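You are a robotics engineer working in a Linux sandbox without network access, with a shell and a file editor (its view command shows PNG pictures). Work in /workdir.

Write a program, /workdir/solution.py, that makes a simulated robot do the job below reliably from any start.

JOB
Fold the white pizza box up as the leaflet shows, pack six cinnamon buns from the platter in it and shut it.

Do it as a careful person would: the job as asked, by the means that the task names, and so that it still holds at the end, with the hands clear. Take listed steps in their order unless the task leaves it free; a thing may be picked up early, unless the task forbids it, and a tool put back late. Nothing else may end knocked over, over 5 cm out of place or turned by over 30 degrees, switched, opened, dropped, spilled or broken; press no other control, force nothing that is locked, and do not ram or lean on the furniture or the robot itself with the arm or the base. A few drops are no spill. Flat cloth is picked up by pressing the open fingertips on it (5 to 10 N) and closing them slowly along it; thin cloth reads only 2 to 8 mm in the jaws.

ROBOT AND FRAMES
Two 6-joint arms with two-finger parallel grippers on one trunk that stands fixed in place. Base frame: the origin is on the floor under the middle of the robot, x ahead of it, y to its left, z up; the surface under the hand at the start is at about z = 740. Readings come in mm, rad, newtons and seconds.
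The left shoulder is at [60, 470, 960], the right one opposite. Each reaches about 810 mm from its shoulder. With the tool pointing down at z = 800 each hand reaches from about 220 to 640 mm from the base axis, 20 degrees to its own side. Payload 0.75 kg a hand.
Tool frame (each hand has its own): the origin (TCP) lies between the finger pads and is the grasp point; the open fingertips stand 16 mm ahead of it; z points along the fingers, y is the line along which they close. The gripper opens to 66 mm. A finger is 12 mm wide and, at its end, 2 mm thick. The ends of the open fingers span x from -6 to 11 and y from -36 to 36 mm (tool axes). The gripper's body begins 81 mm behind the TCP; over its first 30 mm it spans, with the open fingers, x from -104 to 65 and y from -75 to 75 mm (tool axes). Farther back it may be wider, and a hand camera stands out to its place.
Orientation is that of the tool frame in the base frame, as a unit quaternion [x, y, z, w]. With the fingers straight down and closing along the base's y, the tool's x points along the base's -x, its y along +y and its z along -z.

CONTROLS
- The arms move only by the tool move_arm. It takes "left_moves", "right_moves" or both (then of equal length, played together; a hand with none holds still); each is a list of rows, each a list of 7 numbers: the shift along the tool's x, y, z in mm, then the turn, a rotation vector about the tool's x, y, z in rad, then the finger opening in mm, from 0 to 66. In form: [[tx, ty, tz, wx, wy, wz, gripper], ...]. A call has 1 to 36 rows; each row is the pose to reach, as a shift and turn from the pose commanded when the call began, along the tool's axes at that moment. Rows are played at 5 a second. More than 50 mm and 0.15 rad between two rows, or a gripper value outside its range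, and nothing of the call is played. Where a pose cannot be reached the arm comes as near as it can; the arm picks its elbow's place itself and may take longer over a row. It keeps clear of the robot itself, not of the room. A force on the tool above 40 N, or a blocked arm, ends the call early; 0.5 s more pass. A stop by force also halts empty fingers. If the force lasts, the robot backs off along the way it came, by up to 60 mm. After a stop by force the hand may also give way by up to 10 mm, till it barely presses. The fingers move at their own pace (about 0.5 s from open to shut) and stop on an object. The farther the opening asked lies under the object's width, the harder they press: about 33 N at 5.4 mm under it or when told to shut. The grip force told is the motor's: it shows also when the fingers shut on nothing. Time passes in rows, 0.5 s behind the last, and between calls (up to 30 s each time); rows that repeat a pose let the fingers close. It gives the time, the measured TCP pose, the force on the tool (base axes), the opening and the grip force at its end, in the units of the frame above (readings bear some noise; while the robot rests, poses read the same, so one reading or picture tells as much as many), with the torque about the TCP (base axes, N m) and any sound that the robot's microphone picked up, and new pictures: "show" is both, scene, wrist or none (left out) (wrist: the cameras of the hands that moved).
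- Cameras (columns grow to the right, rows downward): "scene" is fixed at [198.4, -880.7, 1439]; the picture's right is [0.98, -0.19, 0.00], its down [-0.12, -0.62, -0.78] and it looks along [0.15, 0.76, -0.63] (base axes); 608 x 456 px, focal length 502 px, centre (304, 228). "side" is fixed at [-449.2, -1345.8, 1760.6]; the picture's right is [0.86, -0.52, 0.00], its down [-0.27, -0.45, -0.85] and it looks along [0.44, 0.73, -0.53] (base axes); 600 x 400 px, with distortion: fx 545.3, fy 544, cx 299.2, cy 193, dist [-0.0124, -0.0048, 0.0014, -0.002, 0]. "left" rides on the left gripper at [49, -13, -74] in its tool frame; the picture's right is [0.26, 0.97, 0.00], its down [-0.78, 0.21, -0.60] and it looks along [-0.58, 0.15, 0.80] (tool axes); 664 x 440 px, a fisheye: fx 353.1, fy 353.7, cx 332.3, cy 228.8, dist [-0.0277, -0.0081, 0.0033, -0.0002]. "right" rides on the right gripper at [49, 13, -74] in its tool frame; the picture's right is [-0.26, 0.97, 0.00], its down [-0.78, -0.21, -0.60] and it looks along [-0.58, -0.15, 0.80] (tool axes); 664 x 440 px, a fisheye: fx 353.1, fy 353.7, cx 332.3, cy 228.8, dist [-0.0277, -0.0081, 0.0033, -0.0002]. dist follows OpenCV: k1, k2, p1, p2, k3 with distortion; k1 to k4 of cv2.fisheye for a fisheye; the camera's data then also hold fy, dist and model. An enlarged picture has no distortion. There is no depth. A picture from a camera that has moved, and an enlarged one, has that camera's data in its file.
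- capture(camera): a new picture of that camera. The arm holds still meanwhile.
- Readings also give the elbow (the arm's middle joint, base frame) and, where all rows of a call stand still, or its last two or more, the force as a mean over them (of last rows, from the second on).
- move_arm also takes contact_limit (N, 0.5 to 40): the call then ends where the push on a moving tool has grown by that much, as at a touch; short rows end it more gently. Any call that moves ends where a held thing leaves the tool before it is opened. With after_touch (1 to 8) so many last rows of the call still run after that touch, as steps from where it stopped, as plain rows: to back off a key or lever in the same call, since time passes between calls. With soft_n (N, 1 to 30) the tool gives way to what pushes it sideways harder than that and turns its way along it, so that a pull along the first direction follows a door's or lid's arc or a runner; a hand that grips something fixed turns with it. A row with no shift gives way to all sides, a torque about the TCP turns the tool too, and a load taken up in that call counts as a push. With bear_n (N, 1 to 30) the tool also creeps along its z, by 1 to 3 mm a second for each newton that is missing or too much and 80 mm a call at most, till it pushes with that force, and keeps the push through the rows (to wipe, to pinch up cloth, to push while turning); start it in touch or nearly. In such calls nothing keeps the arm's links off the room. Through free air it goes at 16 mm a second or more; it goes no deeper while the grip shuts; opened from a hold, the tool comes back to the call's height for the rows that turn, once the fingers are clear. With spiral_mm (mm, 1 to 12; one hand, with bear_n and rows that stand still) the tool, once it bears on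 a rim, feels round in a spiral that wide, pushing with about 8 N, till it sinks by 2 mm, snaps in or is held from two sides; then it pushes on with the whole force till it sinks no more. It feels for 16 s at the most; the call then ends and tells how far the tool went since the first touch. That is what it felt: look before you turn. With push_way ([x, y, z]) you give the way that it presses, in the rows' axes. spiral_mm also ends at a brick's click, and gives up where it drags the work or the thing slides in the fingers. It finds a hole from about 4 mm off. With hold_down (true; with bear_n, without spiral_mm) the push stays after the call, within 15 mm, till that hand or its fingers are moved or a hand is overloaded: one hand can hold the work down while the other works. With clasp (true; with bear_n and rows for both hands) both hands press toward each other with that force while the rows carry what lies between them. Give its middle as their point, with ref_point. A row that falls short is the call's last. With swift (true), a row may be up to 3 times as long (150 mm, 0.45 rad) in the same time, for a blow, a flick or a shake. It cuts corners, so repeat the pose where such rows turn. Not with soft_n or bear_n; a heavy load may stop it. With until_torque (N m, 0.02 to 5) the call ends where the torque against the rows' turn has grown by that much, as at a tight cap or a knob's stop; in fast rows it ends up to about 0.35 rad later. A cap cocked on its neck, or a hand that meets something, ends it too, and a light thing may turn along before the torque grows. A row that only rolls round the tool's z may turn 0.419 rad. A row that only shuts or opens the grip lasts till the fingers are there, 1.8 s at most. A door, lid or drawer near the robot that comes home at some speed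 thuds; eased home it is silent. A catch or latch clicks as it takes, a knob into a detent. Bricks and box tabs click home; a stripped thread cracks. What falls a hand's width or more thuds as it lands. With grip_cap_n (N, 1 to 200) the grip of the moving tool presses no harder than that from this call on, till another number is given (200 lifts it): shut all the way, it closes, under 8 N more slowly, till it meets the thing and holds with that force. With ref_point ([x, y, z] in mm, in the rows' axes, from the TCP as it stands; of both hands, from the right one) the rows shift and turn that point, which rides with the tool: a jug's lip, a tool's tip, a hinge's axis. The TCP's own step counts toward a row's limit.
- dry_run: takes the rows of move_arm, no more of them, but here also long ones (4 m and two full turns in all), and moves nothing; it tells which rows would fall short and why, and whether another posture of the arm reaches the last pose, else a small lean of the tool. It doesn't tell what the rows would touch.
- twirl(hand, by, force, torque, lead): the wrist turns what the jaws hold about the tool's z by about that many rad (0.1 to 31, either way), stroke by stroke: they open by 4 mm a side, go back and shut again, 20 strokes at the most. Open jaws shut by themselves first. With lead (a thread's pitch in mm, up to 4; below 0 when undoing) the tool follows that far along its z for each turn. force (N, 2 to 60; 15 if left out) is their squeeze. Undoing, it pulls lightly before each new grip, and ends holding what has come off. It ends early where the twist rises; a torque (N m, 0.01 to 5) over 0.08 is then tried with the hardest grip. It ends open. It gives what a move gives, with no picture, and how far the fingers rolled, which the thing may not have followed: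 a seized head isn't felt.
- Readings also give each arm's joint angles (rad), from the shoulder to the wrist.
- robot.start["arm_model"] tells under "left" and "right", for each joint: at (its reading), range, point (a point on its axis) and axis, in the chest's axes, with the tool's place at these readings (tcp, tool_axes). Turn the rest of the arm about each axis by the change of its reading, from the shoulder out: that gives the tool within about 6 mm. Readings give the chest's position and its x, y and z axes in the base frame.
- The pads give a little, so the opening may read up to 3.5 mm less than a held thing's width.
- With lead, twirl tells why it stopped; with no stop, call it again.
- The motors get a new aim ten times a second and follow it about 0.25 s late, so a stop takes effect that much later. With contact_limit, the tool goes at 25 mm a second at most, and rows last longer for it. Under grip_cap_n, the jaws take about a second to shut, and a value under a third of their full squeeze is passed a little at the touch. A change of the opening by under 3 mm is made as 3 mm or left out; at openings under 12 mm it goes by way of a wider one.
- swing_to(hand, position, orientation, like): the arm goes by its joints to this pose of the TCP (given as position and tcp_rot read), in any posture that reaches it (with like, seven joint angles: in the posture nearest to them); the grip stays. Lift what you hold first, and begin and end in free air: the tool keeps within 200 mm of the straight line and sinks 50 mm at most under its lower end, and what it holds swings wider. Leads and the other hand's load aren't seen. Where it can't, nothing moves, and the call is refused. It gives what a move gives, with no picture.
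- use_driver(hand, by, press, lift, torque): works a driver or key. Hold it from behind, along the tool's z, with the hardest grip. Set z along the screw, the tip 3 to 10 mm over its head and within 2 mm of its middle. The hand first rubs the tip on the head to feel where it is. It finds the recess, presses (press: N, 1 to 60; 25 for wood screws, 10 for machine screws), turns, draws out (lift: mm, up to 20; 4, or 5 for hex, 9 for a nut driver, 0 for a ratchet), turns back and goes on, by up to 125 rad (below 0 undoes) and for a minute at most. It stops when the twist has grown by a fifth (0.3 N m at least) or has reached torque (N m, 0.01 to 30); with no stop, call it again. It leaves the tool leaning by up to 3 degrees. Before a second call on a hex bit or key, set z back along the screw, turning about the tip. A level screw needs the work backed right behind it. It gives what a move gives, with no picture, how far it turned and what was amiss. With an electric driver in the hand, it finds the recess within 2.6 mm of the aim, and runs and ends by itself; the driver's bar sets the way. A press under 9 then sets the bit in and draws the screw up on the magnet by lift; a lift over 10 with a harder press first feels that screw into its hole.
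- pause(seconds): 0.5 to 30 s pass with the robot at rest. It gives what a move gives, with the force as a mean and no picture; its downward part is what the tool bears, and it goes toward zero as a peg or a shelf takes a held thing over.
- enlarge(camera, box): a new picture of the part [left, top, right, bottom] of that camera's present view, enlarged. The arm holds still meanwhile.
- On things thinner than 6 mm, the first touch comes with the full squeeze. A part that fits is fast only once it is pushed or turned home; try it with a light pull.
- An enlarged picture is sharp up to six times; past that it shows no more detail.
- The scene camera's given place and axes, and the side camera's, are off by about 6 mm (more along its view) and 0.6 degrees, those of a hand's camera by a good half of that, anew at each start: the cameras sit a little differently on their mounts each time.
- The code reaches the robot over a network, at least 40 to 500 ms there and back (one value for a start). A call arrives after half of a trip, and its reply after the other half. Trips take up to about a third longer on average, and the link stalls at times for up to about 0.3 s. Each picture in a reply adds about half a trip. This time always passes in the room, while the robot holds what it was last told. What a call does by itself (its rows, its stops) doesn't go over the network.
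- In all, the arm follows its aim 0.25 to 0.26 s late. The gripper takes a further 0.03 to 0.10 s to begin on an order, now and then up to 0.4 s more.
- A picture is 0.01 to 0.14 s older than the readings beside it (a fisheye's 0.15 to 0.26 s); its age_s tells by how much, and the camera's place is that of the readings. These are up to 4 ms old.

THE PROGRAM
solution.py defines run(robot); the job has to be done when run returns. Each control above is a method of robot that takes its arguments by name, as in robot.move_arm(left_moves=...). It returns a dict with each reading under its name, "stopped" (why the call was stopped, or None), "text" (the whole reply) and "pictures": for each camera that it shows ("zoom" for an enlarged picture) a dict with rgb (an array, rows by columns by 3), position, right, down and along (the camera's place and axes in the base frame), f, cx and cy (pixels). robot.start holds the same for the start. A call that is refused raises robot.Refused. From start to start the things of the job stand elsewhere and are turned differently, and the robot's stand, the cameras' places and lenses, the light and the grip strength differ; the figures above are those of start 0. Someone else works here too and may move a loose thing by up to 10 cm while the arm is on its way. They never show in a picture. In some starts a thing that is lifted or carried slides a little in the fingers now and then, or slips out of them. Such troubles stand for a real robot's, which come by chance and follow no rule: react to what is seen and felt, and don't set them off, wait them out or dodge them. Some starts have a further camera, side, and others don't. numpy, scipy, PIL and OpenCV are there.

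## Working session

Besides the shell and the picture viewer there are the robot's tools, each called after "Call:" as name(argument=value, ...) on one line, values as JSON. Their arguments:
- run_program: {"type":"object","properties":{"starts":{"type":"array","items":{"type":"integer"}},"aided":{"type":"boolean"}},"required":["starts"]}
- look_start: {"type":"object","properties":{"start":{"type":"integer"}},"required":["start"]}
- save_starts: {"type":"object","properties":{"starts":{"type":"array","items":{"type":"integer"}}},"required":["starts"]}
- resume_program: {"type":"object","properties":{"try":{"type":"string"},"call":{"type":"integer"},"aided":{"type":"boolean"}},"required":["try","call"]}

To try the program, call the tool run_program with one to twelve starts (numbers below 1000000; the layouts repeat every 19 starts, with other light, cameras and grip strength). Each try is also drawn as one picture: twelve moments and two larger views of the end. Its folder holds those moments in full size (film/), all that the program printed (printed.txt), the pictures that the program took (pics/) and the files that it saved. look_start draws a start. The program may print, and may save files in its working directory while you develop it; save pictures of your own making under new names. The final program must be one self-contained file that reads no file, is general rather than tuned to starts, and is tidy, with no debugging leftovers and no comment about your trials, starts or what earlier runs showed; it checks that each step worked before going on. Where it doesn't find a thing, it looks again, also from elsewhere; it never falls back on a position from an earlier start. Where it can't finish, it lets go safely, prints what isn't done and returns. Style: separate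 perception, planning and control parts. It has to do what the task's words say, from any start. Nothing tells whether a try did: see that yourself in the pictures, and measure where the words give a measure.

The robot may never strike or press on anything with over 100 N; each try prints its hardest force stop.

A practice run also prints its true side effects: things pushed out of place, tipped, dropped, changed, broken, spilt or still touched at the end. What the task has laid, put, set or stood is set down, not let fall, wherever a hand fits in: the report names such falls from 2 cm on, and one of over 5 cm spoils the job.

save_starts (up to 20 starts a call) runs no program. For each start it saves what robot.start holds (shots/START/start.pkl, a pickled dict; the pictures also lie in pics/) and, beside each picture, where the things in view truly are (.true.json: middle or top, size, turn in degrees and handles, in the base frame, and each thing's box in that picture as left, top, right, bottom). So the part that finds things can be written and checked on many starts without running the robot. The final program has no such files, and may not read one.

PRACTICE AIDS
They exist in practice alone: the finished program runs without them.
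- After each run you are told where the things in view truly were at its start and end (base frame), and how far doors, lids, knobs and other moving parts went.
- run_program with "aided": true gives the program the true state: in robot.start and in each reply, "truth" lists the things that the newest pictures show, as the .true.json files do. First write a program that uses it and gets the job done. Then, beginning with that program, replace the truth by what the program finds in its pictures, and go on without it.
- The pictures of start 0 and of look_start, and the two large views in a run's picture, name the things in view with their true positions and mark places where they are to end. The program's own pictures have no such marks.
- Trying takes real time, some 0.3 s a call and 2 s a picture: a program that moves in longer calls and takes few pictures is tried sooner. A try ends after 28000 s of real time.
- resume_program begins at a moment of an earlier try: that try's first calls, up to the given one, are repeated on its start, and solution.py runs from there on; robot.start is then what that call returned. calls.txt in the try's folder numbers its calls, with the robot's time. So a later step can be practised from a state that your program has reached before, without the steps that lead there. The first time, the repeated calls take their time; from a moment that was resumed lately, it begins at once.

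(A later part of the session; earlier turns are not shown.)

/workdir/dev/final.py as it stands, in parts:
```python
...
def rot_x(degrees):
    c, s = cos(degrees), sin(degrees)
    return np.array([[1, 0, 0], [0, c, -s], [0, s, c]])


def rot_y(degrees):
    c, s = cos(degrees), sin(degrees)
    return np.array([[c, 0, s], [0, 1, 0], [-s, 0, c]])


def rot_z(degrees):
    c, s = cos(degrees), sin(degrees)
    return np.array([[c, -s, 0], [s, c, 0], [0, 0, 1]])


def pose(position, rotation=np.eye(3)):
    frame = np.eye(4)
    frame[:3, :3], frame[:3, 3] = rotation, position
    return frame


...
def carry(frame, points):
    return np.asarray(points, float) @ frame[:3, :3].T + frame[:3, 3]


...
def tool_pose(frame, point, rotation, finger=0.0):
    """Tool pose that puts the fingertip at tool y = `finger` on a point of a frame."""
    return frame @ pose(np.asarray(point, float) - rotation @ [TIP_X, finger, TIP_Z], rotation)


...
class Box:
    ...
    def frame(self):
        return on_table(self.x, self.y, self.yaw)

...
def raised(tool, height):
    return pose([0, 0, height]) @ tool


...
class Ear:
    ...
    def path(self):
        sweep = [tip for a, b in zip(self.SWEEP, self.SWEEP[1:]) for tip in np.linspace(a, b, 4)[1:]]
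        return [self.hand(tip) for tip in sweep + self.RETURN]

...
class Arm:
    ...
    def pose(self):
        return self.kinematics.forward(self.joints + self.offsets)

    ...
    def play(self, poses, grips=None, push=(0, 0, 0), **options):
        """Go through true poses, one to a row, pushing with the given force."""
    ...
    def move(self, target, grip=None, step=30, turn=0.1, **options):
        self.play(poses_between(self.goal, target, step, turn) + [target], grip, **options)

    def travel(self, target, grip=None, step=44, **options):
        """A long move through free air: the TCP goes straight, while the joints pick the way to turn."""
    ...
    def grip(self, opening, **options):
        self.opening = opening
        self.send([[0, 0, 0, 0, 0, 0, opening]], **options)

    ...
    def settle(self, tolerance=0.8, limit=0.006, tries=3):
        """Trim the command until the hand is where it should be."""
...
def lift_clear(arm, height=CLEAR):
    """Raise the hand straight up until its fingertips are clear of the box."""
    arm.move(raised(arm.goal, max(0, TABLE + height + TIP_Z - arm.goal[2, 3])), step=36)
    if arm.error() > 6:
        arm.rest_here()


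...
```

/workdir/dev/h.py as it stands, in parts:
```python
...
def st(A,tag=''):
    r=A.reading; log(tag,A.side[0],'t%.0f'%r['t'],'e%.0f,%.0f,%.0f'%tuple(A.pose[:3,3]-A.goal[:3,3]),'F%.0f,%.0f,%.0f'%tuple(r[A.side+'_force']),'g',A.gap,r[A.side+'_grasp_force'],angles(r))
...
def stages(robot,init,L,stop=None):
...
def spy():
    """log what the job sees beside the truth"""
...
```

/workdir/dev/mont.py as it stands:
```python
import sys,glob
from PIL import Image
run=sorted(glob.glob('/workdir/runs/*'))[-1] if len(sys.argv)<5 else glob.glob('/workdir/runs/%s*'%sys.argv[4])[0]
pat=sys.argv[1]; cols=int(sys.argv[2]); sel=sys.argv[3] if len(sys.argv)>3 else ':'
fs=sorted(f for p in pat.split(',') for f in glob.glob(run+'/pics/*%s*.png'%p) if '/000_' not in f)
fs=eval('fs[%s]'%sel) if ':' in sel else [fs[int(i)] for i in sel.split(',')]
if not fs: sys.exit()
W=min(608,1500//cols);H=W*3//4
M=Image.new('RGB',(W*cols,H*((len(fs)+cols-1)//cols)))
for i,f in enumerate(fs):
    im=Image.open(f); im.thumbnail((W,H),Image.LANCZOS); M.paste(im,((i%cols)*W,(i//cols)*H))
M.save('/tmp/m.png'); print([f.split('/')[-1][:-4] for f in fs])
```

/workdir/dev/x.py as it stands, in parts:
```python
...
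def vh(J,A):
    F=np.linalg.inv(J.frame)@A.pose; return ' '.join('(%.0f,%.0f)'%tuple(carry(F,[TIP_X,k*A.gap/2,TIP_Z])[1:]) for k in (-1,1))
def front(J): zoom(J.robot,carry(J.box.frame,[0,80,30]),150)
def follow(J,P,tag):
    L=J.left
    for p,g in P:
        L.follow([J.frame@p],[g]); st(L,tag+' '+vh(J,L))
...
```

```bash
cd /workdir && dev/L 90 | grep -v '^  \. .*g [0-9.]* [0-9.]*   \['; python3 dev/mont.py zoom 3
```

```text
runs/050_start12
== seat
[[ -0.9  -0.    0.4 315.3]
 [ -0.1   1.   -0.1 -88.6]
 [ -0.4  -0.1  -0.9 781.2]
 [  0.    0.    0.    1. ]] [[ -0.9   0.    0.4 313.5]
 [ -0.    1.   -0.1 -89.6]
 [ -0.4  -0.1  -0.9 780.4]
 [  0.    0.    0.    1. ]]
high (78,46) (90,46) l t990 e0,1,0 F0,2,2 g 12.0 4.1 [319 -169 742 1 t0] fw 90 iw 123 ls 88 rbe -3 rfe 90 rs 88 wt 41
lean (74,54) (89,46) l t992 e1,-1,4 F5,-13,-4 g 17.4 2.5 [320 -174 741 0 t0] fw 87 iw 102 ls 87 rbe -3 rfe 89 rs 87 wt 36
squeeze (77,53) (89,46) l t993 e1,1,3 F0,-1,-2 g 13.2 19.6 [321 -172 743 1 t1] fw 89 iw 118 ls 88 rbe -3 rfe 90 rs 88 wt 34
push 10 (77,53) (88,46) l t994 e2,0,5 F-3,8,15 g 13.0 19.3 [322 -172 743 1 t1] fw 89 iw 120 ls 88 rbe -3 rfe 90 rs 88 wt 33
push 18 (77,53) (88,46) l t996 e2,0,5 F-4,10,22 g 13.0 18.5 [322 -172 743 1 t1] fw 89 iw 121 ls 88 rbe -3 rfe 90 rs 88 wt 33
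lean 20 (76,50) (87,46) l t998 e2,-1,3 F-2,9,18 g 11.4 19.6 [322 -172 742 1 t0] fw 90 iw 122 ls 88 rbe -3 rfe 90 rs 88 wt 41
lean 10 (77,48) (86,46) l t1000 e2,-1,2 F0,5,16 g 9.6 18.8 [322 -172 742 1 t0] fw 90 iw 123 ls 88 rbe -3 rfe 90 rs 88 wt 46
lean 0 (77,46) (86,46) l t1002 e2,-1,1 F-1,5,16 g 8.4 18.3 [322 -172 741 1 t0] fw 90 iw 122 ls 88 rbe -3 rfe 90 rs 88 wt 54
lean -4 (78,46) (86,46) l t1003 e2,-1,1 F-2,11,14 g 8.4 18.6 [322 -172 741 1 t0] fw 90 iw 121 ls 88 rbe -3 rfe 90 rs 88 wt 58
   zoom [322 -172 741 1 t0] fw 90 iw 121 lfe 90 ls 88 rfe 90 rs 88 wt 59
lean (78,46) (86,46) l t1003 e2,-1,1 F-2,11,14 g 8.4 18.6 [322 -172 741 1 t0] fw 90 iw 121 ls 88 rbe -3 rfe 90 rs 88 wt 58
squeeze (78,46) (86,46) l t1005 e2,-1,1 F-2,10,15 g 8.4 18.2 [322 -172 741 1 t0] fw 90 iw 120 lfe 90 ls 88 rfe 90 rs 88 wt 59
push 10 (75,50) (87,43) l t1007 e1,-1,2 F3,-4,7 g 13.8 20.5 [322 -173 743 1 t1] fw 90 iw 129 lfe 90 ls 88 rfe 90 rs 88 wt 24
push 18 (75,50) (87,43) l t1009 e2,-1,2 F1,-6,15 g 14.0 21.3 [322 -173 743 1 t1] fw 90 iw 129 lfe 90 ls 88 rfe 90 rs 88 wt 24
lean 20 (76,48) (87,44) l t1010 e2,-1,1 F-1,7,16 g 12.0 17.8 [322 -173 743 1 t1] fw 90 iw 124 lfe 90 ls 88 rfe 90 rs 88 wt 39
lean 10 (76,45) (86,44) l t1012 e2,-1,-1 F-1,6,15 g 10.0 17.1 [322 -173 743 1 t1] fw 90 iw 124 lfe 90 ls 88 rfe 90 rs 88 wt 46
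lean 0 (77,43) (86,43) l t1013 e2,-1,-2 F-2,10,14 g 8.6 18.8 [322 -173 742 1 t0] fw 90 iw 123 lfe 90 ls 89 rfe 90 rs 89 wt 53
lean -4 (77,43) (86,43) l t1015 e2,-1,-2 F-2,11,13 g 8.4 18.8 [322 -173 741 1 t0] fw 90 iw 121 lfe 90 ls 89 rfe 90 rs 89 wt 58
   zoom [322 -173 741 1 t0] fw 90 iw 121 lfe 90 ls 89 rfe 90 rs 89 wt 58
ease (78,45) (86,46) l t1016 e-0,0,3 F-2,2,-5 g 8.4 18.2 [321 -171 743 1 t1] fw 90 iw 120 lfe 90 ls 89 rfe 90 rs 89 wt 59
CKPT seat call 557 t1018 real 55 [322 -171 743 1 t1] fw 90 iw 120 lfe 90 ls 89 rfe 90 rs 89 wt 59
== release
open l t1019 e-0,0,6 F-5,17,1 g 30.4 0.2 [322 -169 742 1 t0] fw 85 iw 96 lfe 89 ls 88 rfe 89 rs 88 wt 38
up l t1021 e0,0,0 F-3,6,-2 g 30.4 0.2 [321 -176 742 1 t0] fw 53 iw 81 lfe 83 ls 84 rfe 83 rs 84 wt 32
   zoom [321 -176 742 1 t0] fw 53 iw 81 lfe 83 ls 84 rfe 83 rs 84 wt 32
CKPT release call 561 t1023 real 6 [321 -176 742 1 t0] fw 53 iw 81 lfe 83 ls 84 rfe 83 rs 84 wt 32
['613_zoom', '621_zoom', '626_zoom']
```

```bash
cd /workdir
cat >> dev/x.py <<'E'
def tuck(J):
    R,L=J.right,J.left; J.robot.verbose=True
    def at(v,h): return J.frame@tool_pose(np.eye(4),[35,v,h],rot_x(36)@DOWN)
    R.move(raised(R.goal,70),0); R.travel(at(42,72),0); R.settle(1.5); st(R,'over')
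    for v,h in ((44,50),(47,38),(53,29),(60,23),(67,19),(73,17),(77,16),(80,16)):
        R.follow([at(v,h)],[0]); st(R,'tuck '+vh(J,R)+' L'+vh(J,L))
    front(J); R.move(at(50,25)); st(R,'back'); lift_clear(R)
E
cat > solution.py <<'E'
import sys; sys.path.insert(0,'/workdir/dev')
from x import *
spy()
def run(robot): stages(robot,Job,[('square2',square2),('tuck',tuck),('release',release)])
E
```

```text
(no output)
```

Call:
resume_program(try="045_start12", call=504, aided=true)

```text
start 12: the program ran to its end; ended at 975 s after 24 calls; force stops 0; side effects: none; picture: runs/051_start12/film.png
truly, at the start (base frame, mm): white pizza box middle [437.0, -230.0, 741.0], turned -178.0 degrees; cinnamon bun middle [392.0, 38.0, 762.0], turned 165.0 degrees; white pizza box inside top [437.0, -231.0, 743.0], turned -178.0 degrees; cinnamon bun middle [561.0, 63.0, 762.0], turned 73.0 degrees; cinnamon bun middle [477.0, 50.0, 762.0], turned -61.0 degrees; cinnamon bun middle [548.0, 146.0, 762.0], turned 6.0 degrees; cinnamon bun middle [380.0, 121.0, 762.0], turned 98.0 degrees; cinnamon bun middle [464.0, 133.0, 762.0], turned -128.0 degrees; white pizza box right front ear middle [305.0, -122.0, 741.0], turned to -0.0 degrees (shut 90.0, open 0.0); white pizza box right side middle [309.0, -234.0, 741.0], turned to 0.0 degrees (shut 90.0, open 0.0); white pizza box front wall middle [433.0, -116.0, 741.0], turned to -0.0 degrees (shut 90.0, open 0.0); white pizza box wall top middle [432.0, -86.0, 741.0], turned to -0.0 degrees (shut 90.0, open 0.0); white pizza box inner wall middle [431.0, -57.0, 741.0], turned to -0.0 degrees (shut 90.0, open 0.0); white pizza box right back ear middle [314.0, -347.0, 741.0], turned to 0.0 degrees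 (shut 90.0, open 0.0); white pizza box back wall middle [441.0, -343.0, 741.0], turned to -0.0 degrees (shut 90.0, open 0.0); platter middle [470.0, 92.0, 745.0], turned -82.0 degrees
truly, at the end (base frame, mm): white pizza box middle [326.0, -189.0, 742.0], turned -173.0 degrees; cinnamon bun middle [392.0, 38.0, 762.0], turned 165.0 degrees; white pizza box inside top [326.0, -191.0, 743.0], turned -173.0 degrees; cinnamon bun middle [561.0, 63.0, 762.0], turned 73.0 degrees; cinnamon bun middle [477.0, 50.0, 762.0], turned -61.0 degrees; cinnamon bun middle [548.0, 146.0, 762.0], turned 6.0 degrees; cinnamon bun middle [380.0, 121.0, 762.0], turned 98.0 degrees; cinnamon bun middle [464.0, 133.0, 762.0], turned -128.0 degrees; white pizza box inner wall middle [315.0, -95.0, 798.0], turned to 84.1 degrees (shut 90.0, open 0.0); white pizza box wall top middle [312.0, -71.0, 787.0], turned to 25.9 degrees (shut 90.0, open 0.0); white pizza box left front ear middle [391.0, -93.0, 772.0], turned to 81.3 degrees (shut 90.0, open 0.0); white pizza box front wall middle [314.0, -87.0, 763.0], turned to 52.3 degrees (shut 90.0, open 0.0); white pizza box right front ear middle [239.0, -112.0, 772.0], turned to 81.0 degrees (shut 90.0, open 0.0); white pizza box left side middle [431.0, -177.0, 768.0], turned to 82.0 degrees (shut 90.0, open 0.0); white pizza box right side middle [221.0, -202.0, 768.0], turned to 81.7 degrees (shut 90.0, open 0.0); white pizza box left back ear middle [444.0, -289.0, 768.0], turned to -0.7 degrees (shut 90.0, open 0.0)
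truly, parts that move: white pizza box right front ear turns from 90 (shut) to 0 (open) degrees: -0 at the start, -0 to 89.9 on the way, 81 at the end; white pizza box right side turns from 90 (shut) to 0 (open) degrees: 0 at the start, 0 to 87.9 on the way, 81.7 at the end; white pizza box front wall turns from 90 (shut) to 0 (open) degrees: -0 at the start, -0 to 90.5 on the way, 52.3 at the end; white pizza box wall top turns from 90 (shut) to 0 (open) degrees: -0 at the start, -0 to 54.9 on the way, 25.9 at the end; white pizza box inner wall turns from 90 (shut) to 0 (open) degrees: -0 at the start, -0 to 130.7 on the way, 84.1 at the end; white pizza box right back ear turns from 90 (shut) to 0 (open) degrees: 0 at the start, 0 to 0 on the way, 0 at the end; white pizza box back wall turns from 90 (shut) to 0 (open) degrees: -0 at the start, -3.6 to -0 on the way, -2 at the end; white pizza box left front ear turns from 90 (shut) to 0 (open) degrees: 89.3 at the start, 81.3 to 89.9 on the way, 81.3 at the end
```

```bash
cd /workdir && dev/L 90 | grep -v '^  \. .*g [0-9.]* [0-9.]*   \['; python3 dev/mont.py zoom 3
```

```text
runs/051_start12
== tuck
over r t950 e1,0,0 F2,2,3 g 0.0 25.8 [320 -174 742 1 t0] fw 88 iw 120 lfe 89 ls 85 rfe 89 rs 85 wt 6
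tuck (44,51) (44,51) L(71,62) (87,36) r t951 e2,0,1 F-3,-4,4 g 0.0 26.0 [320 -174 742 1 t0] fw 88 iw 120 lfe 89 ls 85 rfe 89 rs 85 wt 6
tuck (47,38) (47,38) L(71,62) (87,36) r t952 e-0,0,-0 F-7,-5,5 g 0.0 25.8 [320 -174 742 1 t0] fw 88 iw 120 lfe 89 ls 85 rfe 89 rs 85 wt 6
tuck (53,30) (53,30) L(71,62) (87,36) r t953 e-0,-0,1 F-7,-7,7 g 0.0 25.6 [320 -174 744 1 t2] bw -2 fw 90 iw 130 lfe 90 ls 86 rfe 90 rs 86 wt 7
tuck (60,23) (60,23) L(71,62) (87,36) r t955 e1,0,0 F-9,-11,10 g 0.0 26.1 [321 -172 745 2 t3] bw -2 fw 90 iw 129 lfe 90 ls 87 rfe 90 rs 87 wt 21
tuck (66,18) (66,18) L(71,62) (87,36) r t956 e3,-1,-1 F-7,-12,9 g 0.0 25.7 [322 -172 748 2 t4] bw -2 fw 90 iw 126 lfe 90 ls 87 rfe 90 rs 87 wt 32
tuck (74,16) (74,16) L(71,62) (87,36) r t959 e2,1,-0 F7,0,-5 g 0.0 25.5 [321 -173 757 4 t10] bw -4 fw 90 iw 123 lfe 90 ls 87 rfe 90 rs 87 wt 48
tuck (76,14) (76,14) L(71,62) (87,36) r t960 e1,-1,-2 F-6,-12,5 g 0.0 25.7 [320 -173 762 4 t13] bw -4 fw 90 iw 122 lfe 90 ls 88 rfe 90 rs 88 wt 51
tuck (80,15) (80,15) L(71,62) (87,36) r t962 e2,0,-1 F-5,-10,7 g 0.0 26.3 [318 -170 769 4 t18] fw 90 iw 121 lfe 90 ls 88 rfe 90 rs 88 wt 54
   zoom [318 -169 769 4 t18] fw 90 iw 121 lfe 90 ls 88 rfe 90 rs 88 wt 55
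back r t964 e-3,8,1 F6,7,-6 g 0.0 26.4 [315 -171 770 4 t19] bw -3 fw 88 iw 110 lfe 90 ls 88 rfe 90 rs 88 wt 41
  . 522 r t967 F-2,-1,-1 g 0.0 25.9 stopped in row 4 (left hand): the held thing left the tool; the commanded pose is now the measured o  [307 -164 77
CKPT tuck call 524 t970 real 41 [307 -164 778 1 t25] fw 89 iw 119 lfe 90 ls 88 rfe 90 rs 88 wt 37
== release
open l t971 e-16,2,-29 F-1,0,1 g 29.2 3.6 [307 -165 776 1 t23] fw 89 iw 118 lfe 90 ls 88 rfe 90 rs 88 wt 36
up l t973 e0,0,0 F4,-5,-8 g 29.6 3.5 [318 -178 866 1 t21] bw -3 fw 89 iw 116 lfe 90 ls 88 rfe 90 rs 88 wt 33
   zoom [316 -179 870 -2 t25] bw -2 fw 89 iw 120 lfe 90 ls 88 rfe 90 rs 88 wt 32
CKPT release call 528 t975 real 7 [326 -189 742 7 t0] fw 52 iw 84 lfe 81 ls 82 rfe 81 rs 82 wt 26
['584_zoom', '591_zoom']
```

```bash
cd /workdir
cat >> dev/x.py <<'E'
def seat(J):
    R,L=J.right,J.left; J.robot.verbose=True; L.trim*=0
    def at(h): return J.frame@tool_pose(np.eye(4),[-15,83.5,h],DOWN@rot_y(-25))
    L.grip(13); L.move(at(10),step=8); L.settle(1.5,L.LOAD_TRIM); st(L,'low '+vh(J,L))
    L.play([at(5)]*3,13,(0,0,-16)); st(L,'on base '+vh(J,L))
    L.grip(0,grip_cap_n=5); st(L,'light '+vh(J,L))
    lift_clear(R,120); st(R,'R up')
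    v=carry(np.linalg.inv(J.frame)@L.pose,[TIP_X,0,TIP_Z])[1]
    T=J.frame@tool_pose(np.eye(4),[82,v-2,58],rot_y(18)@rot_z(35)@DOWN)
    R.travel(raised(pose([0,-90,0])@T,50),0,grip_cap_n=20); R.travel(raised(T,20)); R.move(raised(T,6)); R.settle(1); st(R,'over')
    for F in (8,14,20,25,29):
        R.play([raised(T,-F/10)]*3,0,(0,0,-F)); st(R,'push %d '%F+vh(J,R))
    L.grip(0,grip_cap_n=20); st(L,'close'); front(J)
    R.move(raised(T,20)); R.travel(raised(pose([0,-90,0])@T,50)); st(R,'off')
E
cat > solution.py <<'E'
import sys; sys.path.insert(0,'/workdir/dev')
from x import *
spy()
def run(robot): stages(robot,Job,[('rolling2',rolling2),('seat',seat),('release',release)])
E
```

```text
(no output)
```

Call:
resume_program(try="046_start12", call=532, aided=true)

```text
start 12: the program ran to its end; ended at 1025 s after 29 calls; force stops 0; side effects: buns box front is still touched; buns box inner is still touched; buns box left side is still touched; picture: runs/052_start12/film.png
truly, at the start (base frame, mm): white pizza box middle [437.0, -230.0, 741.0], turned -178.0 degrees; cinnamon bun middle [392.0, 38.0, 762.0], turned 165.0 degrees; white pizza box inside top [437.0, -231.0, 743.0], turned -178.0 degrees; cinnamon bun middle [561.0, 63.0, 762.0], turned 73.0 degrees; cinnamon bun middle [477.0, 50.0, 762.0], turned -61.0 degrees; cinnamon bun middle [548.0, 146.0, 762.0], turned 6.0 degrees; cinnamon bun middle [380.0, 121.0, 762.0], turned 98.0 degrees; cinnamon bun middle [464.0, 133.0, 762.0], turned -128.0 degrees; white pizza box right front ear middle [305.0, -122.0, 741.0], turned to -0.0 degrees (shut 90.0, open 0.0); white pizza box right side middle [309.0, -234.0, 741.0], turned to 0.0 degrees (shut 90.0, open 0.0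); white pizza box front wall middle [433.0, -116.0, 741.0], turned to -0.0 degrees (shut 90.0, open 0.0); white pizza box wall top middle [432.0, -86.0, 741.0], turned to -0.0 degrees (shut 90.0, open 0.0); white pizza box inner wall middle [431.0, -57.0, 741.0], turned to -0.0 degrees (shut 90.0, open 0.0); white pizza box right back ear middle [314.0, -347.0, 741.0], turned to 0.0 degrees (shut 90.0, open 0.0); white pizza box back wall middle [441.0, -343.0, 741.0], turned to -0.0 degrees (shut 90.0, open 0.0); platter middle [470.0, 92.0, 745.0], turned -82.0 degrees
truly, at the end (base frame, mm): white pizza box middle [312.0, -154.0, 811.0], turned -178.0 degrees; cinnamon bun middle [392.0, 38.0, 762.0], turned 165.0 degrees; white pizza box inside top [313.0, -156.0, 812.0], turned -178.0 degrees; cinnamon bun middle [561.0, 63.0, 762.0], turned 73.0 degrees; cinnamon bun middle [477.0, 50.0, 762.0], turned -61.0 degrees; cinnamon bun middle [548.0, 146.0, 762.0], turned 6.0 degrees; cinnamon bun middle [380.0, 121.0, 762.0], turned 98.0 degrees; cinnamon bun middle [464.0, 133.0, 762.0], turned -128.0 degrees; white pizza box inner wall middle [313.0, -96.0, 863.0], turned to 103.8 degrees (shut 90.0, open 0.0); white pizza box front wall middle [313.0, -76.0, 858.0], turned to 87.7 degrees (shut 90.0, open 0.0); white pizza box wall top middle [314.0, -84.0, 886.0], turned to 44.6 degrees (shut 90.0, open 0.0); white pizza box left side middle [416.0, -157.0, 831.0], turned to 88.0 degrees (shut 90.0, open 0.0); white pizza box right front ear middle [240.0, -82.0, 862.0], turned to 89.4 degrees (shut 90.0, open 0.0); white pizza box left front ear middle [386.0, -78.0, 854.0], turned to 89.4 degrees (shut 90.0, open 0.0); white pizza box left back ear middle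 [419.0, -266.0, 803.0], turned to -0.7 degrees (shut 90.0, open 0.0); white pizza box right side middle [212.0, -164.0, 842.0], turned to 88.0 degrees (shut 90.0, open 0.0)
truly, parts that move: white pizza box right front ear turns from 90 (shut) to 0 (open) degrees: -0 at the start, -0 to 90 on the way, 89.4 at the end; white pizza box right side turns from 90 (shut) to 0 (open) degrees: 0 at the start, 0 to 88.3 on the way, 88 at the end; white pizza box front wall turns from 90 (shut) to 0 (open) degrees: -0 at the start, -0 to 90.5 on the way, 87.7 at the end; white pizza box wall top turns from 90 (shut) to 0 (open) degrees: -0 at the start, -0 to 68.9 on the way, 44.6 at the end; white pizza box inner wall turns from 90 (shut) to 0 (open) degrees: -0 at the start, -0 to 121.1 on the way, 103.8 at the end; white pizza box right back ear turns from 90 (shut) to 0 (open) degrees: 0 at the start, -3 to 0 on the way, -3 at the end; white pizza box back wall turns from 90 (shut) to 0 (open) degrees: -0 at the start, -0.6 to 2.2 on the way, 0 at the end; white pizza box left side turns from 90 (shut) to 0 (open) degrees: 87.9 at the start, 87.8 to 88.3 on the way, 88 at the end
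```

```bash
cd /workdir && dev/L 90 | grep -v '^  \. .*g [0-9.]* [0-9.]*   \['; python3 dev/mont.py zoom 3
```

```text
runs/052_start12
== seat
low (77,10) (89,10) l t989 e-2,-1,-0 F-1,0,3 g 12.0 1.8 [309 -170 742 1 t0] fw 90 iw 121 ls 88 rfe 90 rs 88 wt 55
on base (78,7) (90,7) l t990 e-1,0,2 F-5,12,18 g 12.0 2.8 [309 -169 741 1 t0] fw 90 iw 121 ls 88 rfe 90 rs 88 wt 55
light (78,7) (89,7) l t996 e-1,-0,2 F-5,9,17 g 11.8 2.0 [309 -169 741 1 t0] fw 90 iw 121 ls 88 rfe 90 rs 88 wt 55
R up r t998 e0,0,0 F-1,-0,-7 g 9.2 0.2 [309 -169 741 1 t0] fw 90 iw 121 ls 88 rfe 90 rs 88 wt 55
over r t1007 e-0,0,0 F-14,-13,1 g 0.0 25.5 [309 -170 741 1 t0] fw 90 iw 121 ls 88 rfe 90 rs 88 wt 55
push 8 (83,61) (83,61) r t1008 e1,1,4 F10,8,14 g 0.0 25.7 [309 -170 741 1 t0] fw 90 iw 120 ls 88 rfe 90 rs 88 wt 56
push 14 (83,61) (83,61) r t1010 e1,1,5 F6,6,18 g 0.0 25.3 [309 -170 741 1 t0] fw 90 iw 119 ls 88 rfe 90 rs 88 wt 57
push 20 (82,61) (82,61) r t1011 e1,1,5 F-8,-8,24 g 0.0 25.7 [309 -170 741 1 t0] fw 90 iw 116 ls 88 rfe 90 rs 88 wt 60
push 25 (82,59) (82,59) r t1012 e1,0,4 F1,0,32 g 0.0 26.0 [309 -170 741 1 t0] fw 90 iw 108 ls 88 rfe 90 rs 88 wt 69
push 29 (82,59) (82,59) r t1014 e1,0,4 F2,0,39 g 0.0 25.5 [309 -170 741 1 t0] fw 90 iw 108 ls 88 rfe 90 rs 88 wt 69
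close l t1015 e-1,-0,1 F2,-9,16 g 11.0 17.7 [309 -170 741 1 t0] fw 90 iw 108 ls 88 rfe 90 rs 88 wt 69
   zoom [309 -170 741 1 t0] fw 90 iw 108 lfe 90 ls 88 rfe 90 rs 88 wt 69
off r t1019 e3,-1,1 F13,10,-3 g 0.0 25.4 [309 -170 741 1 t0] fw 90 iw 119 lfe 90 ls 88 rfe 90 rs 88 wt 60
CKPT seat call 557 t1020 real 57 [309 -170 741 1 t0] fw 90 iw 119 lfe 90 ls 88 rfe 90 rs 88 wt 60
== release
open l t1022 e-0,1,1 F-0,-3,17 g 28.8 0.0 [311 -175 741 1 t0] fw 90 iw 118 lfe 90 ls 88 rfe 90 rs 88 wt 56
up l t1024 e1,0,3 F1,-4,-5 g 29.8 1.1 [312 -154 812 2 t15] fw 88 iw 105 lfe 89 ls 88 rfe 89 rs 88 wt 45
   zoom [312 -154 811 2 t15] fw 88 iw 105 lfe 89 ls 88 rfe 89 rs 88 wt 45
CKPT release call 561 t1025 real 7 [312 -154 811 2 t15] fw 88 iw 104 lfe 89 ls 88 rfe 89 rs 88 wt 45
['620_zoom', '626_zoom']
```

```bash
cd /workdir; wc -l src/*.py dev/*.py
```

```text
   297 src/a_geometry.py
   403 src/b_perception.py
   222 src/c_planning.py
   264 src/d_control.py
   163 src/e_job.py
   115 dev/arm0.py
     2 dev/build.py
    16 dev/cal0.py
    37 dev/cal1.py
    31 dev/cal2.py
     8 dev/ed.py
    70 dev/exp.py
  1349 dev/final.py
    53 dev/fing.py
   100 dev/h.py
    27 dev/kin0.py
    16 dev/lib0.py
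    12 dev/mont.py
     9 dev/outline.py
    22 dev/rect.py
     8 dev/sag0.py
    13 dev/sag1.py
    21 dev/sag2.py
    20 dev/sag3.py
    17 dev/sag4.py
    13 dev/sol_exp1.py
    21 dev/t_cal.py
    19 dev/t_edge.py
     8 dev/t_find.py
    20 dev/t_obs.py
    23 dev/t_plan.py
    19 dev/tip0.py
    24 dev/tip1.py
    13 dev/top.py
    24 dev/v.py
    69 dev/vis0.py
   154 dev/x.py
    23 dev/x_roll.py
  3725 total
```

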